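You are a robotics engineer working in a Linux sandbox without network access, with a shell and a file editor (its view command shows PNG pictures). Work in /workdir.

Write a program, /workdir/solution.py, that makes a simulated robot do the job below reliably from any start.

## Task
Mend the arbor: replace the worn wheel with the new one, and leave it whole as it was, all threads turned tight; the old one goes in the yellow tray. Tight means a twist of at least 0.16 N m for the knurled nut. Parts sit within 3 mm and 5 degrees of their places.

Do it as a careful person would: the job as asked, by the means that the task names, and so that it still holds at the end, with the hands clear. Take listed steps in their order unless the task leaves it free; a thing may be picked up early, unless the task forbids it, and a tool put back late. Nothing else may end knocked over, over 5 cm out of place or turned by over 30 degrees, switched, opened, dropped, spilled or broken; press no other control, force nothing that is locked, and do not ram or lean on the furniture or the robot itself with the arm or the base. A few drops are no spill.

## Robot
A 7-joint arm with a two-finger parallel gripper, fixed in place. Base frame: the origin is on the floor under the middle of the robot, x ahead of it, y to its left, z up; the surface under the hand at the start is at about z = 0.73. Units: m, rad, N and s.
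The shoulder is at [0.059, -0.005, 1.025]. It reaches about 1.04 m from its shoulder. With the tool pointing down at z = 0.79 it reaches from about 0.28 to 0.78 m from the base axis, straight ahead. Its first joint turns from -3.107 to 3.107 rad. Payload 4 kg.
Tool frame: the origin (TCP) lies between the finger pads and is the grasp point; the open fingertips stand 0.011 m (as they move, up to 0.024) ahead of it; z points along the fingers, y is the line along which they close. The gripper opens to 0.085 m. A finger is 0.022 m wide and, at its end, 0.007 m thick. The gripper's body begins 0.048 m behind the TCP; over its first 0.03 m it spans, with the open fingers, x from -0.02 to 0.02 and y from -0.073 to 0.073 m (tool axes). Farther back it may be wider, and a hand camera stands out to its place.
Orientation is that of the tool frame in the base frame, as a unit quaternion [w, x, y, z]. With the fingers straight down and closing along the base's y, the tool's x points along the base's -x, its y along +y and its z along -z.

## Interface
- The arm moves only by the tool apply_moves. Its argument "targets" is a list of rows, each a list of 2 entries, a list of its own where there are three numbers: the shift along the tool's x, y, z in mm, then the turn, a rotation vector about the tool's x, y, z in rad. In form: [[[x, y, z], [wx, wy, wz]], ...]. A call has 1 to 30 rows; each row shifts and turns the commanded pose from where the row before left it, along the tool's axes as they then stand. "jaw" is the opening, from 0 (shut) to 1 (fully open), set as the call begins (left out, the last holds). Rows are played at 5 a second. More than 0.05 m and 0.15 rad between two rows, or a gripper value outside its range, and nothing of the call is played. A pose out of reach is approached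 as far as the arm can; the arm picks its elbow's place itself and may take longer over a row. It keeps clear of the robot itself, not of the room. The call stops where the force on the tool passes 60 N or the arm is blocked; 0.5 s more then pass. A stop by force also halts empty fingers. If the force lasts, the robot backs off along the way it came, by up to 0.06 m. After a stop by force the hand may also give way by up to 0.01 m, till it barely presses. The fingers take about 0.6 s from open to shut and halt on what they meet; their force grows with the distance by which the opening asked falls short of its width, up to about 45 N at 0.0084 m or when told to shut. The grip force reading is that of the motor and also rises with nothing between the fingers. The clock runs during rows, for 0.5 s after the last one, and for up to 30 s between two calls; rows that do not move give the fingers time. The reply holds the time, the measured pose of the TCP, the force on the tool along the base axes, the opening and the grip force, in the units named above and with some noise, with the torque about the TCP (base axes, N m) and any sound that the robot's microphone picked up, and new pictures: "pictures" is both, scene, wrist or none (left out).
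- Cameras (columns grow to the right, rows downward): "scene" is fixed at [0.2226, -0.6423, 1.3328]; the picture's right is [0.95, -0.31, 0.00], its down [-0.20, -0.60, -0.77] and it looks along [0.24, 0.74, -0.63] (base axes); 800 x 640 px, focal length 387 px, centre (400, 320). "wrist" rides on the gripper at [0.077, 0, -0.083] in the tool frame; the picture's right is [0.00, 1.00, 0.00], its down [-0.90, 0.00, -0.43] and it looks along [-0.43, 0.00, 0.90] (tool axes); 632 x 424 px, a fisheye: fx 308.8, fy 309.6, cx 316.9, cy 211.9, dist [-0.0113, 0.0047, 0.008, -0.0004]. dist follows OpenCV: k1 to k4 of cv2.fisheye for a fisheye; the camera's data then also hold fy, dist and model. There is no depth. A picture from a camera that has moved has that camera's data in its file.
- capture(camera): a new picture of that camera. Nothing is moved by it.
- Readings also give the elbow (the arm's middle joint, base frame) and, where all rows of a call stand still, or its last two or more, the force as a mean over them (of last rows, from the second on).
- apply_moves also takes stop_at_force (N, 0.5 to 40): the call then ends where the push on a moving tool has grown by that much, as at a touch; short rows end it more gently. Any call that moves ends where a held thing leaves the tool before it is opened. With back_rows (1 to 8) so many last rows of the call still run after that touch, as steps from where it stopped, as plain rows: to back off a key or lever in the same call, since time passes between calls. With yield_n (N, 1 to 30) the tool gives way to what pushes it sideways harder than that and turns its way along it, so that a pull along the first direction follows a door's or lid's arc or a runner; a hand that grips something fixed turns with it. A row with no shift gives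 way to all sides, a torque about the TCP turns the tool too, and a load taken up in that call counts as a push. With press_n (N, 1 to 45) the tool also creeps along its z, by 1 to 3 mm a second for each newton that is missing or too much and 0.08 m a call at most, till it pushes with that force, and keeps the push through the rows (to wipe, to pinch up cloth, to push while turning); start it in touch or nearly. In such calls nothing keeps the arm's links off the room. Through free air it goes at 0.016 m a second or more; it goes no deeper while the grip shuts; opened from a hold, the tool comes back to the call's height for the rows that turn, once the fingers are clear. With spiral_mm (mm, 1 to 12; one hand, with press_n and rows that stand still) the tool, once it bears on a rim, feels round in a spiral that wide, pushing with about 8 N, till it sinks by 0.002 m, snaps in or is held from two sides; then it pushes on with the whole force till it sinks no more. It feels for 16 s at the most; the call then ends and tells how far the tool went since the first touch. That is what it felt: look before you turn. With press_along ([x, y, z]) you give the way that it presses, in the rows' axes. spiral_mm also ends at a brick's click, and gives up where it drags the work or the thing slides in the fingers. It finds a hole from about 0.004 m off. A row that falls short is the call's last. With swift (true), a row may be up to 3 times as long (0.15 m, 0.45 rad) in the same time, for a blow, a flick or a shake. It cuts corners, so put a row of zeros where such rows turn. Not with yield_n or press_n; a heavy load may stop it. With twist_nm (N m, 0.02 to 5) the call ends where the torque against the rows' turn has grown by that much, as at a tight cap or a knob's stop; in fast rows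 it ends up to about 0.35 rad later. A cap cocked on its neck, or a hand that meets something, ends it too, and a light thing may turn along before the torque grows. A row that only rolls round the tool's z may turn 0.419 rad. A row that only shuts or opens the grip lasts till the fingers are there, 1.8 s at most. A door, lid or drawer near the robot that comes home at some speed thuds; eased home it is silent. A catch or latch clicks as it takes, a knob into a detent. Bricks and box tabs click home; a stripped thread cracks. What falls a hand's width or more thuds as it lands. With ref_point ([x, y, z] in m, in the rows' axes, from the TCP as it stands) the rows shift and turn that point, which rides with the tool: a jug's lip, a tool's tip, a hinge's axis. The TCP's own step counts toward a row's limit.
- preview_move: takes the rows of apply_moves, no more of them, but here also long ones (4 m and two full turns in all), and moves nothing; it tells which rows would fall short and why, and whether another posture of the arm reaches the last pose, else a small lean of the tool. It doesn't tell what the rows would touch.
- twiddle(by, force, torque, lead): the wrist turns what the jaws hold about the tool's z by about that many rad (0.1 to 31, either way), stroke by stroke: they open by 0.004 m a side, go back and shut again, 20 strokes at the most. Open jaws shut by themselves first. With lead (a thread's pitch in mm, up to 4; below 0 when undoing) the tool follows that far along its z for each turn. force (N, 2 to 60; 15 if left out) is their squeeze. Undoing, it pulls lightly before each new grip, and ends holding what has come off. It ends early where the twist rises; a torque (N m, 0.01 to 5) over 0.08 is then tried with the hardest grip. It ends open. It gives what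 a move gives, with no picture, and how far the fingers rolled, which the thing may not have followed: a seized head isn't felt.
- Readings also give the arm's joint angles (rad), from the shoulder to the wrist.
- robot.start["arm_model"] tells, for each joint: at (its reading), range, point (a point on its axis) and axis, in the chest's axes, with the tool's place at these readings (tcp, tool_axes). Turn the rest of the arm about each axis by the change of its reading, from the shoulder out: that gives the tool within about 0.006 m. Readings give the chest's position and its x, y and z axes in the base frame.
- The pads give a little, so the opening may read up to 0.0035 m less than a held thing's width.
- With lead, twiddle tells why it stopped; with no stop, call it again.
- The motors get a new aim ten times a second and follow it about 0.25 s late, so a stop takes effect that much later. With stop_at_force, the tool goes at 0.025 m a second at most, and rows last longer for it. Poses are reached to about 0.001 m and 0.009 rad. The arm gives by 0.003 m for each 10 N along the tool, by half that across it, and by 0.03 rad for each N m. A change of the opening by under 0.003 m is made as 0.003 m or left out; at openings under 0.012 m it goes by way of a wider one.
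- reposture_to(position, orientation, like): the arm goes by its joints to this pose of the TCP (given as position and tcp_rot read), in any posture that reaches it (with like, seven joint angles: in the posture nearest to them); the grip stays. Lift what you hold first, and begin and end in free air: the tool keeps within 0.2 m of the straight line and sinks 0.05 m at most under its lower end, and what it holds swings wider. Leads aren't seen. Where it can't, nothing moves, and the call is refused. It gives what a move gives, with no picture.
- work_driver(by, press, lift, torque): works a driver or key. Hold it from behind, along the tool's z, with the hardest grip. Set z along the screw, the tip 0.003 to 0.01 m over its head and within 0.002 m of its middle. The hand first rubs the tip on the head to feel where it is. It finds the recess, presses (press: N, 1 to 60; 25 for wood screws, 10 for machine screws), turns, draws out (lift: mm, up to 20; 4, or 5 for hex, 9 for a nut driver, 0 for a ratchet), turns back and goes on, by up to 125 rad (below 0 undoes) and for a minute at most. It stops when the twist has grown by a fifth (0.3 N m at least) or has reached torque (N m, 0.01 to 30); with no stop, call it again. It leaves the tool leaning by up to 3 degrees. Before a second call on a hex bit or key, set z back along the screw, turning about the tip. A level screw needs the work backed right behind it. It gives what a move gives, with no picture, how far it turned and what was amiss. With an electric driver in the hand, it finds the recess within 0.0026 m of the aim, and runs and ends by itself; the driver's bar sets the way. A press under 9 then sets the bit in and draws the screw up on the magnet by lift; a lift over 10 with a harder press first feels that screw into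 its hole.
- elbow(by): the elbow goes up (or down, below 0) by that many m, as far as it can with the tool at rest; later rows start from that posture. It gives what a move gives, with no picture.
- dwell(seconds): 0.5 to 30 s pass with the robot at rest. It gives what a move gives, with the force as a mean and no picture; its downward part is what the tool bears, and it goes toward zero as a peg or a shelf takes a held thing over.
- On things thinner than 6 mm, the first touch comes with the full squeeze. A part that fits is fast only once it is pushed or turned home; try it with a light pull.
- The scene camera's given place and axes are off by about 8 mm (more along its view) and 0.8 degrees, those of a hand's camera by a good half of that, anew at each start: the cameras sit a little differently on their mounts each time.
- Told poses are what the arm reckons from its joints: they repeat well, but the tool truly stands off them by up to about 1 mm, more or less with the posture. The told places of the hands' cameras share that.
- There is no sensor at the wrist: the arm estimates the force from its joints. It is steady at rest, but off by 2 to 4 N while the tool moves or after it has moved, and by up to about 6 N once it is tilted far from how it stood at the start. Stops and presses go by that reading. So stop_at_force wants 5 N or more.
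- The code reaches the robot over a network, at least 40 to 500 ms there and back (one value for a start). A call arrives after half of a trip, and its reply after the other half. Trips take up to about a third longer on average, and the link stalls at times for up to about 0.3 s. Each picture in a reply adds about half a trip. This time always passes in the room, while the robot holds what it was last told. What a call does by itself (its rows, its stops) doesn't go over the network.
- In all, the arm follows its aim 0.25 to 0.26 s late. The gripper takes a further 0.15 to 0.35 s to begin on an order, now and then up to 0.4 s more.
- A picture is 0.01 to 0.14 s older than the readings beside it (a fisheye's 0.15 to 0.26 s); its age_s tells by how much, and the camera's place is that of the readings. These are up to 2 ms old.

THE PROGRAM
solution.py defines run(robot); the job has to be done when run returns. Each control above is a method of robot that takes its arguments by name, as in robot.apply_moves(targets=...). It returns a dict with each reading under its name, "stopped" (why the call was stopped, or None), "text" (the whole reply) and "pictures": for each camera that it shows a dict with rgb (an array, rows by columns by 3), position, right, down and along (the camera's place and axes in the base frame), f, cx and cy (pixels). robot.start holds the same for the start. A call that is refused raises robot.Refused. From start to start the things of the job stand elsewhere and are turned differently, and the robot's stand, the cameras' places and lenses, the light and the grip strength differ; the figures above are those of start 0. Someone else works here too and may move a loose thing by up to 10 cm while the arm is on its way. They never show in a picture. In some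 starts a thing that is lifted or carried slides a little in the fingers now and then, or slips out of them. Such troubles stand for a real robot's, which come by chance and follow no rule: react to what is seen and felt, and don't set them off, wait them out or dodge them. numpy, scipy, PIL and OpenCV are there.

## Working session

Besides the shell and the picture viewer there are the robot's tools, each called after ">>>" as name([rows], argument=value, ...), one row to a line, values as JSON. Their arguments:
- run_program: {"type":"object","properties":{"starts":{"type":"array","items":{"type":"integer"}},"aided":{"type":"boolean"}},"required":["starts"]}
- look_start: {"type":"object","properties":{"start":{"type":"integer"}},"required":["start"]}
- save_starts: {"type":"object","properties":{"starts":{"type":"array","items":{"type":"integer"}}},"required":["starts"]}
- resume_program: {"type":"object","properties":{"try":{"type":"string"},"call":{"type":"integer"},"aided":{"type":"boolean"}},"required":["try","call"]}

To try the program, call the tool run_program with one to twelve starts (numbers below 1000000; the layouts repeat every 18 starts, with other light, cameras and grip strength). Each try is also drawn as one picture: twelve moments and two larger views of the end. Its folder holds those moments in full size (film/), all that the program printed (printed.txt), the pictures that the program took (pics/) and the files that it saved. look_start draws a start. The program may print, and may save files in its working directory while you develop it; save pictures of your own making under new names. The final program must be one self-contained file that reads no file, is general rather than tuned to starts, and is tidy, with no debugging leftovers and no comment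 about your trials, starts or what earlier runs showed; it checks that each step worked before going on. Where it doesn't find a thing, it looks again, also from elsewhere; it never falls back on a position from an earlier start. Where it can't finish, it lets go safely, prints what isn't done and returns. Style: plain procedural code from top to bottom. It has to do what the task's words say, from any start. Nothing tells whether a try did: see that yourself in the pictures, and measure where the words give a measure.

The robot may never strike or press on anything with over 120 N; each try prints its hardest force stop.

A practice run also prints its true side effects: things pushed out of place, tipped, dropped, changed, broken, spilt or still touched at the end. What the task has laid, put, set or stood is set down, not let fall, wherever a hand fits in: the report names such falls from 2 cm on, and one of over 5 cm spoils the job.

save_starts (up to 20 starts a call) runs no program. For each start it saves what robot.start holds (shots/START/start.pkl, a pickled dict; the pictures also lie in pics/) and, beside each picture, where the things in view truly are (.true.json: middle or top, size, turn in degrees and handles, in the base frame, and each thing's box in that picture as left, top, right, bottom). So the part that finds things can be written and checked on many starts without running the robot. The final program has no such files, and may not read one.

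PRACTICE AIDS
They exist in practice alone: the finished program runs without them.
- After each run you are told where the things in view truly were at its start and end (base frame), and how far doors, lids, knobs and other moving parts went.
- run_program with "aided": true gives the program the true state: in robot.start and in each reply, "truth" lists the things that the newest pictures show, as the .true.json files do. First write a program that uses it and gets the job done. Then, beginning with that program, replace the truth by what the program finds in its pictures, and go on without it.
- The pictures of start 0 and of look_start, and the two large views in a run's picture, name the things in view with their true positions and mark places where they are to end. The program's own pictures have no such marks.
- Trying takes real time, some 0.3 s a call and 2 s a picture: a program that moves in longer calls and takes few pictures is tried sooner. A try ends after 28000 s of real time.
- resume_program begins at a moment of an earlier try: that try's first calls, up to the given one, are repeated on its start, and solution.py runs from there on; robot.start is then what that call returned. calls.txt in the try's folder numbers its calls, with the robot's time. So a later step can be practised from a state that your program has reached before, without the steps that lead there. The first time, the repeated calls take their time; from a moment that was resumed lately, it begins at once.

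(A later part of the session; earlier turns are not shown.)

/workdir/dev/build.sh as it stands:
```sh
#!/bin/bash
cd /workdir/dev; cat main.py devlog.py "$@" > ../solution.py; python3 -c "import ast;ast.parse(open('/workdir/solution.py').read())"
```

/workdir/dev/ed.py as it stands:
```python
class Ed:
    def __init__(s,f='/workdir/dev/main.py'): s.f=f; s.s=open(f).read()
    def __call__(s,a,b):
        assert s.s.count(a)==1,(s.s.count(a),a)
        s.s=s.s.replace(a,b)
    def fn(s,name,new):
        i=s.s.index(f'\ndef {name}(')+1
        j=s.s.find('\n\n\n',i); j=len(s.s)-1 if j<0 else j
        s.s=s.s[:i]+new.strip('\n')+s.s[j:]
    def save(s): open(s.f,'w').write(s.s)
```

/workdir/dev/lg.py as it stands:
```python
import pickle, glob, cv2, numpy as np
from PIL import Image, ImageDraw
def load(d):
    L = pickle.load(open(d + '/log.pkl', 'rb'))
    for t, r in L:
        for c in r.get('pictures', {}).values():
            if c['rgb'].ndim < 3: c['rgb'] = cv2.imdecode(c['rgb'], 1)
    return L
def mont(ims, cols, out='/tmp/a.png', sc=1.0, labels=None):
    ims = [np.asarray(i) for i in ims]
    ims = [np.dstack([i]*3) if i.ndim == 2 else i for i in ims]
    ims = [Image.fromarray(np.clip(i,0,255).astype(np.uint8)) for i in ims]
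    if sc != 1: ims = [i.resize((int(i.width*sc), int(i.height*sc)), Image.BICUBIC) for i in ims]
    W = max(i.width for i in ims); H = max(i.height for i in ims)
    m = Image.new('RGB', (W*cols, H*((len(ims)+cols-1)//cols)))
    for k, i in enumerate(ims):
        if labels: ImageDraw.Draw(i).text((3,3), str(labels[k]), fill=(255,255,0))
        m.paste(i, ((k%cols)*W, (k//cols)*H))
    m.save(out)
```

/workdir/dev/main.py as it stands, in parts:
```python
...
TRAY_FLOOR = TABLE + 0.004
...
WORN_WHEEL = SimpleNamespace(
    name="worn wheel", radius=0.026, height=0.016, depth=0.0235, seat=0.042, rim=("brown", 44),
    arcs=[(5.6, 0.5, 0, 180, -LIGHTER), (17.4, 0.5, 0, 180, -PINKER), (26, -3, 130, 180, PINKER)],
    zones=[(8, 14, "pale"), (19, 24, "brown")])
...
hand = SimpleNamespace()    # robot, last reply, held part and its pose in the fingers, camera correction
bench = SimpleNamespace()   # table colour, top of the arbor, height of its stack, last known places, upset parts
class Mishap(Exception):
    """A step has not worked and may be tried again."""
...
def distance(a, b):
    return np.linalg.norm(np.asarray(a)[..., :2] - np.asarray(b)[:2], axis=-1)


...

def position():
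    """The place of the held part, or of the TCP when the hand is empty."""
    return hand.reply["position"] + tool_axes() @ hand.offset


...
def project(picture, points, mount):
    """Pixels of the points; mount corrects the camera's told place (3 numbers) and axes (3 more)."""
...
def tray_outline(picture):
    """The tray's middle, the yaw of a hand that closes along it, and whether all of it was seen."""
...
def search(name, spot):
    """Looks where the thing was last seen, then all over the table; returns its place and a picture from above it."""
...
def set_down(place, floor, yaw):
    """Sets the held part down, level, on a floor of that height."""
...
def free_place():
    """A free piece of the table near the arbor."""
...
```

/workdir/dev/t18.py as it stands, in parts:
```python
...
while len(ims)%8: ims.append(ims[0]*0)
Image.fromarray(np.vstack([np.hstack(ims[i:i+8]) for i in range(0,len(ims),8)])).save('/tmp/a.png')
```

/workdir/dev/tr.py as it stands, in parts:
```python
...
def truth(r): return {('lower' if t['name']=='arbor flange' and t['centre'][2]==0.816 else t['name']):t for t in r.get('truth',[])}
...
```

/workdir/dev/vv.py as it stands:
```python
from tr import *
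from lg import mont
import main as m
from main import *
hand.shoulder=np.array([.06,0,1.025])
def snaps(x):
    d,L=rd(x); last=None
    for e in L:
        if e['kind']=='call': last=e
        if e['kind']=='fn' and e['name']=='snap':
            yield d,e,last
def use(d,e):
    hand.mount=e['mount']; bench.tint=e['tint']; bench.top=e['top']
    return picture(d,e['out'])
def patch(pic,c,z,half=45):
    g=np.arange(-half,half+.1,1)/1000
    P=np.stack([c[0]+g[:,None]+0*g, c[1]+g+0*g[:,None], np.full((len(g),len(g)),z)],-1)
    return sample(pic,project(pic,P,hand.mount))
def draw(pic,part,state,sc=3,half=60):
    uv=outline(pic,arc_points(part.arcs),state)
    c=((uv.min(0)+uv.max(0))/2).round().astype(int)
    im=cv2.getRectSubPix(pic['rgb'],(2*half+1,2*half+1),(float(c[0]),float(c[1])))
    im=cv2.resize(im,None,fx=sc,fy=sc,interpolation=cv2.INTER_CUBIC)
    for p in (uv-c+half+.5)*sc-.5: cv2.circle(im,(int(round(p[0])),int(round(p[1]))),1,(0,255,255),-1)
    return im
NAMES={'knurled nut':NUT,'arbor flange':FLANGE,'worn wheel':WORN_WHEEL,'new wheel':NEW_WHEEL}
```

```bash
cd /workdir/dev; python3 tr.py 031_start1003 100 122 | cut -c1-200 | grep -v "^   fit"; echo; python3 tr.py 031_start1042 0 50 | grep "fit arbor\|!!"
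```

```text
100 264s ake_off>is_on_spindle>stack_height>set_opening x1 {'jaw': 0.212} p[0.5953, -0.0771, 0.9005] F[2.0, -1.0, -0.0] Tz0.13 w0.0185 
101 267s >take_off>is_on_spindle>stack_height>travel>go x6  p[0.7401, 0.0047, 0.8989] F[1.0, -1.0, -0.0] Tz0.02 w0.0185 
102 271s n>take_off>is_on_spindle>stack_height>lower>go x21 {'stop_at_force': 7} p[0.7395, 0.0045, 0.8617] F[-0.0, -2.0, 1.0] Tz0.18 w0.0185 stopped in row 16: the force on the tool changed by as much
103 272s n>take_off>is_on_spindle>stack_height>lower>go x9 {'stop_at_force': 7} p[0.7395, 0.0047, 0.8618] F[-0.0, -3.0, 1.0] Tz0.15 w0.0185 stopped in row 3: the force on the tool changed by as much a
104 274s run>take_off>is_on_spindle>stack_height>go x2  p[0.7399, 0.0047, 0.8653] F[0.0, -2.0, -1.0] Tz0.11 w0.0185 
   stack_height 0.8376
   take_off None
   stack_height 0.8376
   stack_height 0.8376
105 275s run>take_off>lift_off>reach_for_stack>rise>go x2  p[0.7399, 0.005, 0.8997] F[1.0, -2.0, -0.0] Tz-0.04 w0.0185 
106 277s >take_off>lift_off>reach_for_stack>set_opening x1 {'jaw': 0.753} p[0.7397, 0.0049, 0.8992] F[1.0, -2.0, -0.0] Tz-0.04 w0.064 
107 279s un>take_off>lift_off>reach_for_stack>travel>go x2  p[0.7407, 0.004, 0.9005] F[1.0, -1.0, -0.0] Tz0.1 w0.064 
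108 280s un>take_off>lift_off>reach_for_stack>travel>go x2  p[0.7396, 0.0052, 0.8683] F[0.0, -0.0, 0.0] Tz0.04 w0.064 
109 283s run>take_off>lift_off>reach_for_stack>lower>go x9 {'stop_at_force': 7} p[0.7399, 0.0054, 0.8457] F[1.0, -0.0, 0.0] Tz0.28 w0.064 
110 285s run>take_off>lift_off>grip>set_opening x1 {'jaw': 0.0} p[0.7403, 0.0041, 0.8467] F[4.0, -4.0, 1.0] Tz0.02 w0.0504 
111 286s run>take_off>lift_off>carry>set_opening x1 {'jaw': 0.546} p[0.7402, 0.0041, 0.8466] F[4.0, -3.0, 1.0] Tz0.03 w0.0504 
112 290s run>take_off>lift_off>go x12 {'stop_at_force': 20} p[0.7397, 0.0051, 0.8987] F[0.0, -1.0, -2.0] Tz0.04 w0.0504 
113 291s run>take_off>lift_off>go x2  p[0.7401, 0.0049, 0.8993] F[0.0, -1.0, -2.0] Tz0.02 w0.0504 
114 294s run>take_off>lay_in_tray>search>look>travel>go x7  p[0.6849, -0.1629, 0.93] F[2.0, -2.0, 1.0] Tz-0.11 w0.0455 stopped in row 7: the held thing left the tool; the commanded pose is 
115 296s run>take_off>lay_in_tray>search>look>travel>go x4 {'jaw': 0.0} p[0.6849, -0.1629, 0.9299] F[2.0, -2.0, 1.0] Tz-0.11 w0.0 
   !! take_off: the worn wheel slipped out of the fingers
116 297s ake_off>is_on_spindle>stack_height>set_opening x1 {'jaw': 0.212} p[0.6849, -0.1629, 0.9299] F[2.0, -2.0, 1.0] Tz-0.12 w0.0178 
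117 300s >take_off>is_on_spindle>stack_height>travel>go x7  p[0.74, 0.0053, 0.9007] F[2.0, -1.0, -2.0] Tz-0.07 w0.0178 
118 305s n>take_off>is_on_spindle>stack_height>lower>go x22 {'stop_at_force': 7} p[0.7405, 0.0052, 0.8456] F[2.0, -1.0, 2.0] Tz-0.15 w0.0178 stopped in row 22: the force on the tool changed by as much
119 307s run>take_off>is_on_spindle>stack_height>go x2  p[0.7407, 0.0054, 0.849] F[1.0, -1.0, 0.0] Tz0.03 w0.0178 
   stack_height 0.8214
   stack_height 0.8214
   take_off None
120 308s run>stow_worn_wheel>search>look>rise>go x3  p[0.7409, 0.0057, 0.9005] F[0.0, -0.0, -0.0] Tz0.07 w0.0178 
121 310s run>stow_worn_wheel>search>look>set_opening x1 {'jaw': 1.0} p[0.7406, 0.0054, 0.8999] F[0.0, -0.0, -0.0] Tz0.08 w0.0851 
122 313s run>stow_worn_wheel>search>look>travel>go x7  p[0.7029, -0.1672, 0.9301] F[1.0, 1.0, 0.0] Tz-0.01 w0.0851 

   fit arbor n7 [0.7164, -0.1038, 0.8671, -0.0, 0.0] q0.48 mount[-0.9, -4.9, -2.4, -5.4, 12.3, 0.4]
   !! measure_arbor: the spindle could not be made out
   fit arbor n7 [0.7166, -0.104, 0.8658, -0.0, 0.0] q0.94 mount[-1.3, -6.2, -1.3, -8.9, 13.6, -1.2]
   fit arbor n7 [0.7166, -0.104, 0.865, -0.0, 0.0] q0.94 mount[-1.3, -6.6, -0.5, -9.9, 13.6, -1.2]
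```

```bash
cd /workdir/dev; python3 tr.py 031_start3018 182 203 | cut -c1-240 | grep -v "^   fit .*q0.[0-7]"; echo; python3 tr.py 031_start2003 97 106 | cut -c1-300
```

```text
182 375s run>put_on>pick_up>close_in>go x13 {'stop_at_force': 7} p[0.4971, 0.1702, 0.7555] F[0.0, 2.0, 1.0] Tz0.0 w0.0644 
183 377s run>put_on>pick_up>close_in>grip>set_opening x1 {'jaw': 0.0} p[0.4973, 0.1702, 0.7558] F[0.0, 2.0, 0.0] Tz0.0 w0.0504 
184 378s run>put_on>pick_up>close_in>carry>set_opening x1 {'jaw': 0.546} p[0.4973, 0.1702, 0.7558] F[0.0, 2.0, 0.0] Tz0.0 w0.0504 
185 380s run>put_on>pick_up>go x3  p[0.4966, 0.1695, 0.8007] F[1.0, -0.0, -0.0] Tz-0.02 w0.0504 
186 381s run>put_on>slide_on>travel>rise>go x4  p[0.4973, 0.1698, 0.9012] F[2.0, 2.0, -1.0] Tz0.02 w0.0504 
187 383s run>put_on>slide_on>travel>go x7  p[0.4901, -0.006, 0.9009] F[2.0, 3.0, 1.0] Tz0.09 w0.0504 
188 387s run>put_on>slide_on>go x13  p[0.4902, -0.0047, 0.9009] F[1.0, 1.0, 0.0] Tz-0.08 w0.0444 stopped in row 13: the held thing left the tool; the commanded pose is
189 389s run>put_on>slide_on>go x4 {'jaw': 0.0} p[0.4953, -0.0042, 0.9116] F[6.0, 1.0, 21.0] Tz0.03 w0.0 
   !! put_on: the new wheel slipped out of the fingers
190 391s >put_on>is_on_spindle>stack_height>set_opening x1 {'jaw': 0.212} p[0.4953, -0.004, 0.9112] F[2.0, 2.0, 0.0] Tz-0.05 w0.018 
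191 392s un>put_on>is_on_spindle>stack_height>travel>go x2  p[0.4813, -0.0069, 0.8937] F[-7.0, 3.0, 10.0] Tz0.02 w0.0176 
192 394s run>put_on>is_on_spindle>stack_height>lower>go x19 {'stop_at_force': 7} p[0.4849, -0.0068, 0.8857] F[1.0, 2.0, 2.0] Tz-0.01 w0.0176 stopped in row 4: the force on the tool changed by as much as was aske
193 395s run>put_on>is_on_spindle>stack_height>lower>go x16 {'stop_at_force': 7} p[0.4852, -0.0068, 0.8853] F[1.0, 1.0, 2.0] Tz-0.19 w0.0176 stopped in row 2: the force on the tool changed by as much as was aske
194 396s run>put_on>is_on_spindle>stack_height>go x2  p[0.484, -0.0062, 0.8887] F[1.0, 1.0, 0.0] Tz-0.07 w0.0176 
   stack_height 0.8611
   stack_height 0.8611
   stack_height 0.8611
   stack_height 0.8611
195 397s run>put_on>lift_off>reach_for_stack>rise>go x2  p[0.4838, -0.0064, 0.9001] F[0.0, 3.0, 0.0] Tz0.0 w0.0176 
196 399s un>put_on>lift_off>reach_for_stack>set_opening x1 {'jaw': 0.753} p[0.4837, -0.0064, 0.9] F[-0.0, 3.0, 0.0] Tz0.0 w0.064 
197 402s run>put_on>lift_off>reach_for_stack>travel>go x13  p[0.49, -0.0061, 0.9014] F[-2.0, 1.0, 2.0] Tz0.04 w0.064 
198 403s run>put_on>lift_off>reach_for_stack>travel>go x2  p[0.4895, -0.0061, 0.8917] F[1.0, 1.0, 2.0] Tz0.08 w0.064 
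199 406s run>put_on>lift_off>reach_for_stack>lower>go x9 {'stop_at_force': 7} p[0.4897, -0.0064, 0.8683] F[0.0, 2.0, 1.0] Tz-0.08 w0.064 
200 408s run>put_on>lift_off>grip>set_opening x1 {'jaw': 0.0} p[0.4897, -0.0058, 0.8687] F[-0.0, 3.0, 0.0] Tz0.09 w0.01 
201 409s run>put_on>lift_off>grip>set_opening x1 {'jaw': 0.776} p[0.4898, -0.0066, 0.8687] F[0.0, 1.0, -1.0] Tz0.01 w0.066 
   !! put_on: the fingers did not close on the new wheel
202 410s run>put_on>is_on_spindle>stack_height>rise>go x2  p[0.4898, -0.0064, 0.9009] F[1.0, 3.0, 1.0] Tz-0.09 w0.066 
203 412s >put_on>is_on_spindle>stack_height>set_opening x1 {'jaw': 0.212} p[0.4898, -0.0063, 0.9007] F[1.0, 3.0, 1.0] Tz-0.1 w0.018 

97 219s run>take_off>park>set_down>travel>go x4  p[0.5231, -0.0347, 0.8004] F[1.0, -1.0, -2.0] Tz-0.08 w0.0331 
98 223s run>take_off>park>set_down>lower>go x21 {'stop_at_force': 7} p[0.5238, -0.0348, 0.7613] F[-1.0, 1.0, 1.0] Tz-0.07 w0.0319 stopped in row 15: the force on the tool changed by as much as was ask
99 224s run>take_off>park>set_down>lower>go x8 {'stop_at_force': 7} p[0.5242, -0.0349, 0.7637] F[-1.0, -0.0, 0.0] Tz0.02 w0.0293 stopped in row 1: the held thing left the tool; the commanded pose is 
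100 226s run>take_off>park>set_down>lower>go x4 {'jaw': 0.0} p[0.5251, -0.0354, 0.7659] F[-1.0, -1.0, 3.0] Tz-0.11 w0.0 
   !! lower: the flange slipped out of the fingers
   !! set_down: the flange slipped out of the fingers
   !! take_off: the flange slipped out of the fingers
101 227s un>take_off>is_on_spindle>stack_height>rise>go x5  p[0.5245, -0.0352, 0.8323] F[-0.0, -2.0, -1.0] Tz0.1 w0.0 stopped in row 3: the held thing left the tool; the commanded pose is 
   !! stack_height: the arm was stopped on its way
   !! take_off: the arm was stopped on its way
102 228s un>take_off>is_on_spindle>stack_height>rise>go x3  p[0.524, -0.0351, 0.9005] F[-0.0, -0.0, 0.0] Tz0.05 w0.0 
103 230s ake_off>is_on_spindle>stack_height>set_opening x1 {'jaw': 0.212} p[0.5244, -0.035, 0.9008] F[-0.0, 0.0, -1.0] Tz0.06 w0.018 
104 232s >take_off>is_on_spindle>stack_height>travel>go x6  p[0.6665, 0.0642, 0.8999] F[-0.0, 0.0, 0.0] Tz0.04 w0.018 
105 235s n>take_off>is_on_spindle>stack_height>lower>go x21 {'stop_at_force': 7} p[0.6667, 0.064, 0.8625] F[-0.0, -1.0, 0.0] Tz0.02 w0.018 stopped in row 16: the force on the tool changed by as much as was ask
106 237s n>take_off>is_on_spindle>stack_height>lower>go x9 {'stop_at_force': 7} p[0.6667, 0.0639, 0.8625] F[-1.0, -2.0, -0.0] Tz0.08 w0.018 stopped in row 3: the force on the tool changed by as much as was aske
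```

```bash
cd /workdir/dev; cp main.py main_v4.py; python3 - <<'EOF'
from ed import *
r=Ed()
r.fn("lay_in_tray",'''def tray_place():
    """The tray's middle, and the yaw of a hand that closes along it."""
    middle, yaw, whole = tray_outline(search("tray", spot_tray)[1])
    if not whole:
        raise Mishap("the tray is not in full view")
    return middle, yaw


def lay_in_tray(place=None):
    middle, yaw = tray_place() if place is None else place
    set_down(middle, TRAY_FLOOR, yaw)
    bench.upset.discard(WORN_WHEEL.name)
''')
r("place = None if part is WORN_WHEEL else free_place()","place = tray_place() if part is WORN_WHEEL else free_place()")
r("""    if hand.part is WORN_WHEEL:
        lay_in_tray()
""","""    if hand.part is WORN_WHEEL:
        lay_in_tray(place)
""")
r.save()
EOF
diff main_v4.py main.py; ./build.sh; awk 'length>120' main.py
```

```text
697c697,698
< def lay_in_tray():
---
> def tray_place():
>     """The tray's middle, and the yaw of a hand that closes along it."""
700a702,706
>     return middle, yaw
> 
> 
> def lay_in_tray(place=None):
>     middle, yaw = tray_place() if place is None else place
709c715
<         place = None if part is WORN_WHEEL else free_place()
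---
>         place = tray_place() if part is WORN_WHEEL else free_place()
712c718
<         lay_in_tray()
---
>         lay_in_tray(place)
```

>>> run_program(starts=[1003,1021,1017,58,59,61,2002,2007,4008,4010,4044,1044], aided=true)

```text
start 1003: the program ran to its end; ended at 765 s after 322 calls; force stops 0; side effects: none; picture: runs/032_start1003/film.png
truly, at the start (base frame, m): arbor middle [0.74, 0.005, 0.796], turned -47.0 degrees; new wheel middle [0.66, 0.232, 0.747], turned -159.0 degrees; arbor flange middle [0.74, 0.005, 0.844], turned -47.0 degrees; knurled nut middle [0.74, 0.005, 0.857], turned -47.0 degrees; worn wheel middle [0.74, 0.005, 0.83], turned -47.0 degrees; tray top [0.753, -0.187, 0.734], turned -123.0 degrees
truly, at the end (base frame, m): arbor middle [0.74, 0.005, 0.796], turned -47.0 degrees; new wheel middle [0.74, 0.005, 0.83], turned 161.0 degrees; arbor flange middle [0.74, 0.005, 0.844], turned 45.0 degrees; knurled nut middle [0.74, 0.005, 0.857], turned -80.0 degrees; worn wheel middle [0.754, -0.186, 0.742], turned -80.0 degrees; tray top [0.753, -0.187, 0.734], turned -123.0 degrees; yellow tray middle [0.753, -0.187, 0.745], turned -123.0 degrees
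Trying again: the new wheel slipped out of the fingers.
Trying again: the fingers did not close on the flange.
Done: the new wheel is on, the nut is tight and the worn wheel is in the tray.

start 1021: the program ran to its end; ended at 596 s after 275 calls; force stops 0; side effects: none; picture: runs/032_start1021/film.png
truly, at the start (base frame, m): arbor middle [0.74, 0.005, 0.796], turned -47.0 degrees; new wheel middle [0.66, 0.232, 0.747], turned -159.0 degrees; arbor flange middle [0.74, 0.005, 0.844], turned -47.0 degrees; knurled nut middle [0.74, 0.005, 0.857], turned -47.0 degrees; worn wheel middle [0.74, 0.005, 0.83], turned -47.0 degrees; tray top [0.753, -0.187, 0.734], turned -123.0 degrees
truly, at the end (base frame, m): arbor middle [0.74, 0.005, 0.796], turned -47.0 degrees; new wheel middle [0.74, 0.005, 0.83], turned -70.0 degrees; arbor flange middle [0.74, 0.005, 0.844], turned 54.0 degrees; knurled nut middle [0.74, 0.005, 0.857], turned -78.0 degrees; worn wheel middle [0.752, -0.187, 0.742], turned -80.0 degrees; tray top [0.753, -0.187, 0.734], turned -123.0 degrees; yellow tray middle [0.753, -0.187, 0.745], turned -123.0 degrees
Done: the new wheel is on, the nut is tight and the worn wheel is in the tray.

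start 1017: the program ran to its end; ended at 626 s after 282 calls; force stops 0; side effects: none; picture: runs/032_start1017/film.png
truly, at the start (base frame, m): arbor middle [0.765, -0.058, 0.796], turned -43.0 degrees; new wheel middle [0.7, 0.225, 0.747], turned 178.0 degrees; arbor flange middle [0.765, -0.058, 0.844], turned -43.0 degrees; knurled nut middle [0.765, -0.058, 0.857], turned -43.0 degrees; worn wheel middle [0.765, -0.058, 0.83], turned -43.0 degrees; tray top [0.676, -0.287, 0.734], turned -72.0 degrees
truly, at the end (base frame, m): arbor middle [0.765, -0.058, 0.796], turned -43.0 degrees; new wheel middle [0.765, -0.058, 0.83], turned -115.0 degrees; arbor flange middle [0.765, -0.058, 0.844], turned 55.0 degrees; knurled nut middle [0.765, -0.058, 0.857], turned 125.0 degrees; worn wheel middle [0.675, -0.286, 0.742], turned -20.0 degrees; tray top [0.676, -0.287, 0.734], turned -72.0 degrees; yellow tray middle [0.676, -0.287, 0.745], turned -72.0 degrees
Done: the new wheel is on, the nut is tight and the worn wheel is in the tray.

start 58: the program ran to its end; ended at 653 s after 323 calls; force stops 0; side effects: none; picture: runs/032_start58/film.png
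truly, at the start (base frame, m): arbor middle [0.675, -0.137, 0.796], turned -61.0 degrees; new wheel middle [0.778, 0.06, 0.746], turned -127.0 degrees; arbor flange middle [0.675, -0.137, 0.844], turned -61.0 degrees; knurled nut middle [0.675, -0.137, 0.857], turned -61.0 degrees; worn wheel middle [0.675, -0.137, 0.83], turned -61.0 degrees; tray top [0.7, -0.359, 0.734], turned -93.0 degrees
truly, at the end (base frame, m): arbor middle [0.675, -0.137, 0.796], turned -61.0 degrees; new wheel middle [0.675, -0.137, 0.83], turned -99.0 degrees; arbor flange middle [0.675, -0.137, 0.844], turned 40.0 degrees; knurled nut middle [0.675, -0.137, 0.857], turned -71.0 degrees; worn wheel middle [0.702, -0.358, 0.742], turned -51.0 degrees; tray top [0.7, -0.359, 0.734], turned -93.0 degrees; yellow tray middle [0.7, -0.359, 0.745], turned -93.0 degrees
Trying again: the flange slipped out of the fingers.
Trying again: the new wheel slipped out of the fingers.
Trying again: the new wheel is not where it was seen.
Done: the new wheel is on, the nut is tight and the worn wheel is in the tray.

start 59: the program ran to its end; ended at 693 s after 335 calls; force stops 0; side effects: none; picture: runs/032_start59/film.png
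truly, at the start (base frame, m): arbor middle [0.666, 0.064, 0.796], turned -104.0 degrees; new wheel middle [0.55, 0.191, 0.747], turned -97.0 degrees; arbor flange middle [0.666, 0.064, 0.844], turned -104.0 degrees; knurled nut middle [0.666, 0.064, 0.857], turned -104.0 degrees; worn wheel middle [0.666, 0.064, 0.83], turned -104.0 degrees; tray top [0.62, -0.144, 0.734], turned -103.0 degrees; wheel board middle [0.606, 0.268, 0.74], turned -100.0 degrees
truly, at the end (base frame, m): arbor middle [0.666, 0.064, 0.796], turned -104.0 degrees; new wheel middle [0.666, 0.064, 0.83], turned -21.0 degrees; arbor flange middle [0.666, 0.064, 0.844], turned -4.0 degrees; knurled nut middle [0.666, 0.064, 0.857], turned 49.0 degrees; worn wheel middle [0.619, -0.144, 0.742], turned -122.0 degrees; tray top [0.62, -0.144, 0.734], turned -103.0 degrees; yellow tray middle [0.62, -0.144, 0.745], turned -103.0 degrees
Trying again: the nut slipped out of the fingers.
Trying again: the nut's thread has not caught.
Done: the new wheel is on, the nut is tight and the worn wheel is in the tray.

start 61: the program ran to its end; ended at 551 s after 287 calls; force stops 0; side effects: none; picture: runs/032_start61/film.png
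truly, at the start (base frame, m): arbor middle [0.633, -0.15, 0.796], turned -95.0 degrees; new wheel middle [0.588, 0.052, 0.747], turned -20.0 degrees; arbor flange middle [0.633, -0.15, 0.844], turned -95.0 degrees; knurled nut middle [0.633, -0.15, 0.857], turned -95.0 degrees; worn wheel middle [0.633, -0.15, 0.83], turned -95.0 degrees; tray top [0.546, -0.331, 0.734], turned -91.0 degrees; wheel board middle [0.621, 0.134, 0.74], turned -76.0 degrees
truly, at the end (base frame, m): arbor middle [0.633, -0.15, 0.796], turned -95.0 degrees; new wheel middle [0.633, -0.15, 0.83], turned 50.0 degrees; arbor flange middle [0.633, -0.15, 0.844], turned 10.0 degrees; knurled nut middle [0.633, -0.15, 0.857], turned -119.0 degrees; worn wheel middle [0.547, -0.33, 0.742], turned -75.0 degrees; tray top [0.546, -0.331, 0.734], turned -91.0 degrees; yellow tray middle [0.546, -0.331, 0.745], turned -91.0 degrees
Done: the new wheel is on, the nut is tight and the worn wheel is in the tray.

start 2002: the program ran to its end; ended at 652 s after 326 calls; force stops 0; side effects: none; picture: runs/032_start2002/film.png
truly, at the start (base frame, m): arbor middle [0.675, -0.137, 0.796], turned -61.0 degrees; new wheel middle [0.778, 0.06, 0.746], turned -127.0 degrees; arbor flange middle [0.675, -0.137, 0.844], turned -61.0 degrees; knurled nut middle [0.675, -0.137, 0.857], turned -61.0 degrees; worn wheel middle [0.675, -0.137, 0.83], turned -61.0 degrees; tray top [0.7, -0.359, 0.734], turned -93.0 degrees
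truly, at the end (base frame, m): arbor middle [0.675, -0.137, 0.796], turned -61.0 degrees; new wheel middle [0.674, -0.137, 0.83], turned -93.0 degrees; arbor flange middle [0.674, -0.137, 0.844], turned 40.0 degrees; knurled nut middle [0.675, -0.137, 0.857], turned -87.0 degrees; worn wheel middle [0.7, -0.358, 0.742], turned -50.0 degrees; tray top [0.701, -0.36, 0.734], turned -93.0 degrees; yellow tray middle [0.701, -0.36, 0.745], turned -93.0 degrees
Trying again: the new wheel slipped out of the fingers.
Trying again: the new wheel is not where it was seen.
Trying again: the nut slipped out of the fingers.
Done: the new wheel is on, the nut is tight and the worn wheel is in the tray.

start 2007: the program ran to its end; ended at 615 s after 299 calls; force stops 0; side effects: none; picture: runs/032_start2007/film.png
truly, at the start (base frame, m): arbor middle [0.765, -0.058, 0.796], turned -43.0 degrees; new wheel middle [0.7, 0.225, 0.747], turned 178.0 degrees; arbor flange middle [0.765, -0.058, 0.844], turned -43.0 degrees; knurled nut middle [0.765, -0.058, 0.857], turned -43.0 degrees; worn wheel middle [0.765, -0.058, 0.83], turned -43.0 degrees; tray top [0.676, -0.287, 0.734], turned -72.0 degrees
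truly, at the end (base frame, m): arbor middle [0.765, -0.059, 0.796], turned -43.0 degrees; new wheel middle [0.764, -0.059, 0.83], turned -113.0 degrees; arbor flange middle [0.764, -0.059, 0.844], turned 45.0 degrees; knurled nut middle [0.765, -0.059, 0.857], turned -51.0 degrees; worn wheel middle [0.677, -0.287, 0.742], turned -21.0 degrees; tray top [0.676, -0.287, 0.734], turned -72.0 degrees; yellow tray middle [0.676, -0.287, 0.745], turned -72.0 degrees
Trying again: the new wheel slipped out of the fingers.
Done: the new wheel is on, the nut is tight and the worn wheel is in the tray.

start 4008: the program ran to its end; ended at 593 s after 325 calls; force stops 0; side effects: none; picture: runs/032_start4008/film.png
truly, at the start (base frame, m): arbor middle [0.489, -0.005, 0.796], turned -109.0 degrees; new wheel middle [0.564, 0.206, 0.747], turned 133.0 degrees; arbor flange middle [0.489, -0.005, 0.844], turned -109.0 degrees; knurled nut middle [0.489, -0.005, 0.857], turned -109.0 degrees; worn wheel middle [0.489, -0.005, 0.83], turned -109.0 degrees; tray top [0.605, -0.225, 0.734], turned -92.0 degrees; wheel board middle [0.611, 0.261, 0.74], turned -88.0 degrees
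truly, at the end (base frame, m): arbor middle [0.489, -0.005, 0.796], turned -108.0 degrees; new wheel middle [0.489, -0.006, 0.83], turned 175.0 degrees; arbor flange middle [0.489, -0.006, 0.844], turned -46.0 degrees; knurled nut middle [0.489, -0.005, 0.857], turned 91.0 degrees; worn wheel middle [0.606, -0.225, 0.742], turned -100.0 degrees; tray top [0.606, -0.225, 0.734], turned -92.0 degrees; yellow tray middle [0.606, -0.225, 0.745], turned -92.0 degrees
Trying again: the worn wheel slipped out of the fingers.
Trying again: the new wheel is not where it was seen.
Done: the new wheel is on, the nut is tight and the worn wheel is in the tray.

start 4010: the program ran to its end; ended at 654 s after 276 calls; force stops 0; side effects: none; picture: runs/032_start4010/film.png
truly, at the start (base frame, m): arbor middle [0.543, -0.043, 0.796], turned -94.0 degrees; new wheel middle [0.524, 0.208, 0.747], turned 133.0 degrees; arbor flange middle [0.543, -0.043, 0.844], turned -94.0 degrees; knurled nut middle [0.543, -0.043, 0.857], turned -94.0 degrees; worn wheel middle [0.543, -0.043, 0.83], turned -94.0 degrees; tray top [0.624, -0.217, 0.734], turned -68.0 degrees; yellow tray middle [0.624, -0.217, 0.745], turned -68.0 degrees
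truly, at the end (base frame, m): arbor middle [0.543, -0.043, 0.796], turned -94.0 degrees; new wheel middle [0.543, -0.043, 0.83], turned -167.0 degrees; arbor flange middle [0.543, -0.043, 0.844], turned 13.0 degrees; knurled nut middle [0.543, -0.043, 0.857], turned -122.0 degrees; worn wheel middle [0.625, -0.217, 0.742], turned -68.0 degrees; tray top [0.624, -0.217, 0.734], turned -68.0 degrees; yellow tray middle [0.624, -0.217, 0.745], turned -68.0 degrees
Done: the new wheel is on, the nut is tight and the worn wheel is in the tray.

start 4044: the program ran to its end; ended at 636 s after 301 calls; force stops 0; side effects: none; picture: runs/032_start4044/film.png
truly, at the start (base frame, m): arbor middle [0.489, -0.005, 0.796], turned -109.0 degrees; new wheel middle [0.564, 0.207, 0.747], turned 133.0 degrees; arbor flange middle [0.489, -0.005, 0.844], turned -109.0 degrees; knurled nut middle [0.489, -0.005, 0.857], turned -109.0 degrees; worn wheel middle [0.489, -0.005, 0.83], turned -109.0 degrees; tray top [0.605, -0.225, 0.734], turned -92.0 degrees; yellow tray middle [0.605, -0.225, 0.745], turned -92.0 degrees
truly, at the end (base frame, m): arbor middle [0.489, -0.005, 0.796], turned -109.0 degrees; new wheel middle [0.489, -0.005, 0.83], turned -161.0 degrees; arbor flange middle [0.489, -0.005, 0.844], turned -47.0 degrees; knurled nut middle [0.489, -0.005, 0.857], turned 49.0 degrees; worn wheel middle [0.605, -0.224, 0.742], turned -109.0 degrees; tray top [0.606, -0.225, 0.734], turned -92.0 degrees; yellow tray middle [0.606, -0.225, 0.745], turned -92.0 degrees
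Trying again: the nut slipped out of the fingers.
Done: the new wheel is on, the nut is tight and the worn wheel is in the tray.

start 1044: the program ran to its end; ended at 586 s after 290 calls; force stops 0; side effects: none; picture: runs/032_start1044/film.png
truly, at the start (base frame, m): arbor middle [0.569, 0.021, 0.796], turned -80.0 degrees; new wheel middle [0.49, 0.233, 0.747], turned -4.0 degrees; arbor flange middle [0.569, 0.021, 0.844], turned -80.0 degrees; knurled nut middle [0.569, 0.021, 0.857], turned -80.0 degrees; worn wheel middle [0.569, 0.021, 0.83], turned -80.0 degrees; tray top [0.51, -0.231, 0.734], turned -98.0 degrees; wheel board middle [0.53, 0.241, 0.74], turned -110.0 degrees; yellow tray middle [0.51, -0.231, 0.745], turned -98.0 degrees; end stop middle [0.775, 0.005, 0.752], turned -103.0 degrees
truly, at the end (base frame, m): arbor middle [0.569, 0.021, 0.796], turned -80.0 degrees; new wheel middle [0.569, 0.021, 0.83], turned 86.0 degrees; arbor flange middle [0.569, 0.021, 0.844], turned -1.0 degrees; knurled nut middle [0.569, 0.021, 0.857], turned 141.0 degrees; worn wheel middle [0.511, -0.231, 0.742], turned -90.0 degrees; tray top [0.51, -0.231, 0.734], turned -98.0 degrees; yellow tray middle [0.51, -0.231, 0.745], turned -98.0 degrees
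Done: the new wheel is on, the nut is tight and the worn wheel is in the tray.
```

```bash
cd /workdir/dev; python3 t9.py 032 | cut -c1-600; cat /tmp/sab.py
```

```text
start1003 tilts [0, 0, 0, 180] Tz [0.33, 0.58, 0.35] [146 the new wheel slipped out of the fingers] at[0.661, 0.232, 0.901] retry>put_on>slide_on>travel>rise ->new wheel[0.603, 0.186, 0.747]/180 [191 the fingers did not close on the flange]
start1017 tilts [0, 0, 0, 0] Tz [0.27, 0.11, 0.48]
start1021 tilts [0, 0, 0, 0] Tz [0.51, 0.21, 0.28]
start1044 tilts [0, 0, 0, 0] Tz [0.22, -0.12, 0.43]
start2002 tilts [0, 0, 0, 0] Tz [0.25, 0.09, 0.35] [145 the new wheel slipped out of the fingers] at[0.78, 0.062, 0.808] retry>put_on>pick_up ->new wheel[0.785, 0.055, 0.744]/14 [157 the new wheel is not where it was seen] [227 the nut slipped out of the fingers] at[0.521, -0.101, 0.903] retry>put_on>slide_on>travel>rise ->knurled nut[0.533, -0.105, 0.737]/0
start2007 tilts [0, 0, 0, 0] Tz [0.39, 0.1, 0.4] [145 the new wheel slipped out of the fingers] at[0.723, 0.122, 0.902] retry>put_on>slide_on>travel ->new wheel[0.713, 0.173, 0.747]/0
start4008 tilts [0, 0, 0, 0] Tz [0.5, 0.74, 0.45] [135 the worn wheel slipped out of the finger] at[0.568, -0.157, 0.9] retry>take_off>lay_in_tray>set_down>travel ->worn wheel[0.544, -0.106, 0.738]/0 [172 the new wheel is not where it was seen]
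start4010 tilts [0, 0, 0, 0] Tz [0.23, 0.48, 0.29]
start4044 tilts [0, 0, 0, 0] Tz [-0.09, 0.65, 0.38] [92 the nut slipped out of the fingers] at[0.423, 0.126, 0.768] retry>take_off>park>set_down>lower ->knurled nut[0.423, 0.126, 0.737]/0
2_start58 tilts [0, 0, 0, 0] Tz [0.23, 0.59, 0.51] [94 the flange slipped out of the fingers] at[0.676, -0.138, 0.89] retry>take_off>lift_off ->arbor flange[0.675, -0.137, 0.844]/0 [159 the new wheel slipped out of the fingers] at[0.78, 0.062, 0.811] retry>put_on>pick_up ->new wheel[0.79, 0.063, 0.743]/12 [171 the new wheel is not where it was seen]
2_start59 tilts [0, 0, 0, 0] Tz [0.58, 0.12, -0.03] [75 the nut slipped out of the fingers] at[0.506, 0.048, 0.83] retry>take_off>park>set_down>travel ->knurled nut[0.535, 0.079, 0.737]/180 [236 the nut's thread has not caught]
2_start61 tilts [0, 0, 0, 0] Tz [0.09, 0.54, 0.26]
_put_on = put_on
_N.done = False
def _stand(part):
    if not hand.part: pick_up(part)
    place = free_place(); park(place)
    tip(part, at(bench.places[part.name], TABLE + part.height / 2), turning_yaw(place), -0.55, 1.55, place)
def _flip(part):
    if not hand.part: pick_up(part)
    turn_over()
def put_on(part):
    if not _N.done:
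        _N.done = True
        mode = int(bench.top[0] * 1e5) % 2
        print("mode", mode)
        retry(_stand if mode else _flip, FLANGE); bench.upset.add(FLANGE.name)
        retry(_flip if mode else _stand, NUT); bench.upset.add(NUT.name)
    return _put_on(part)
for _n in ("pick_up", "lay_flat", "turn_over"): _wrap(_n)
```

```bash
cd /workdir/dev; cat > t19.py <<'EOF'
from vv import *
ims=[]
for run in ('032_start1003','031_start3018'):
  for d,e,last in snaps(run):
    T=truth(last['reply'])
    if 'new wheel' in T and not last['part'] and 'pick_up' in last['chain'] and e['out']['position'][2]<0.93 and distance(T['new wheel']['centre'],e['out']['position'])<0.1:
        pic=use(d,e); c=T['new wheel']['centre']
        g=np.arange(-34,34.1,.25)/1000
        P=np.stack([c[0]+g[:,None]+0*g, c[1]+g+0*g[:,None], np.full((len(g),len(g)),c[2]+.008)],-1)
        im=cv2.remap(pic['rgb'],project(pic,P,hand.mount).astype(np.float32),None,cv2.INTER_CUBIC)
        cv2.putText(im,f"{run[-4:]} {e['n']} tilt {T['new wheel']['tilt']}",(2,14),0,.5,(0,0,0),1); ims.append(im)
while len(ims)%4: ims.append(ims[0]*0)
Image.fromarray(np.vstack([np.hstack(ims[i:i+4]) for i in range(0,len(ims),4)])).save('/tmp/a.png')
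EOF
python3 t19.py
```

```text
(no output)
```

View /tmp/a.png

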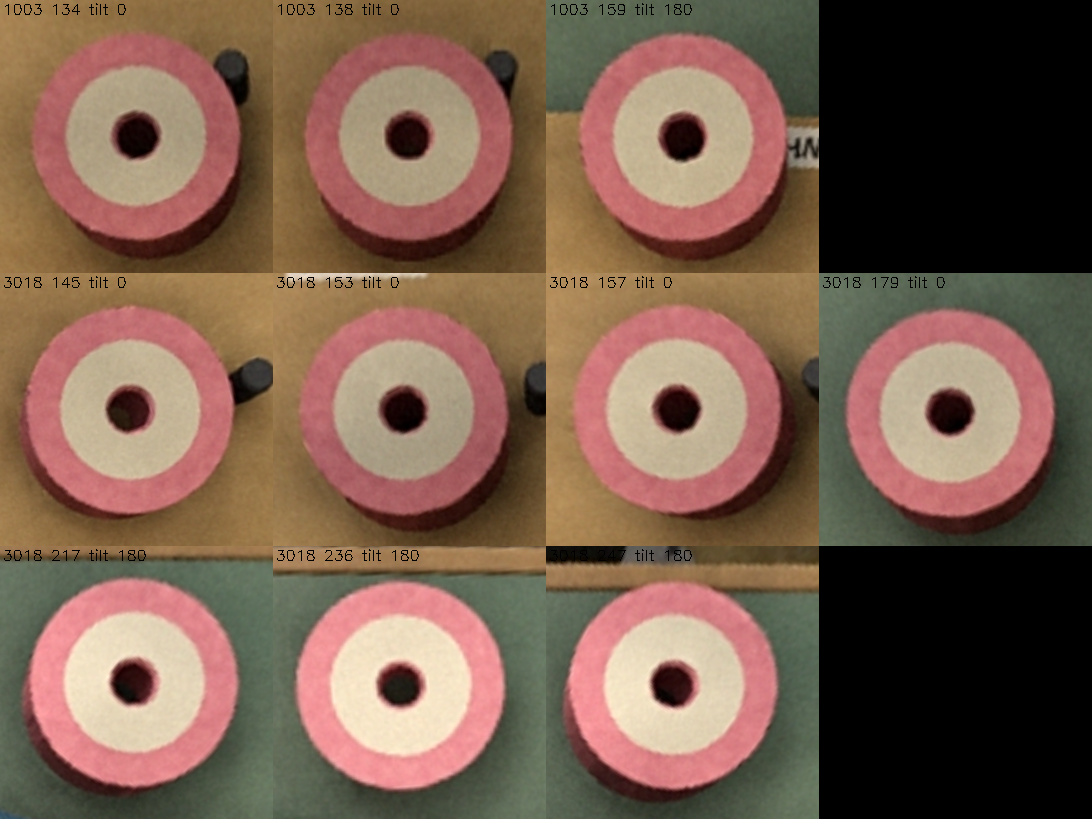

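```bash
cd /workdir/dev; ./build.sh /tmp/sab.py
```

```text
(no output)
```

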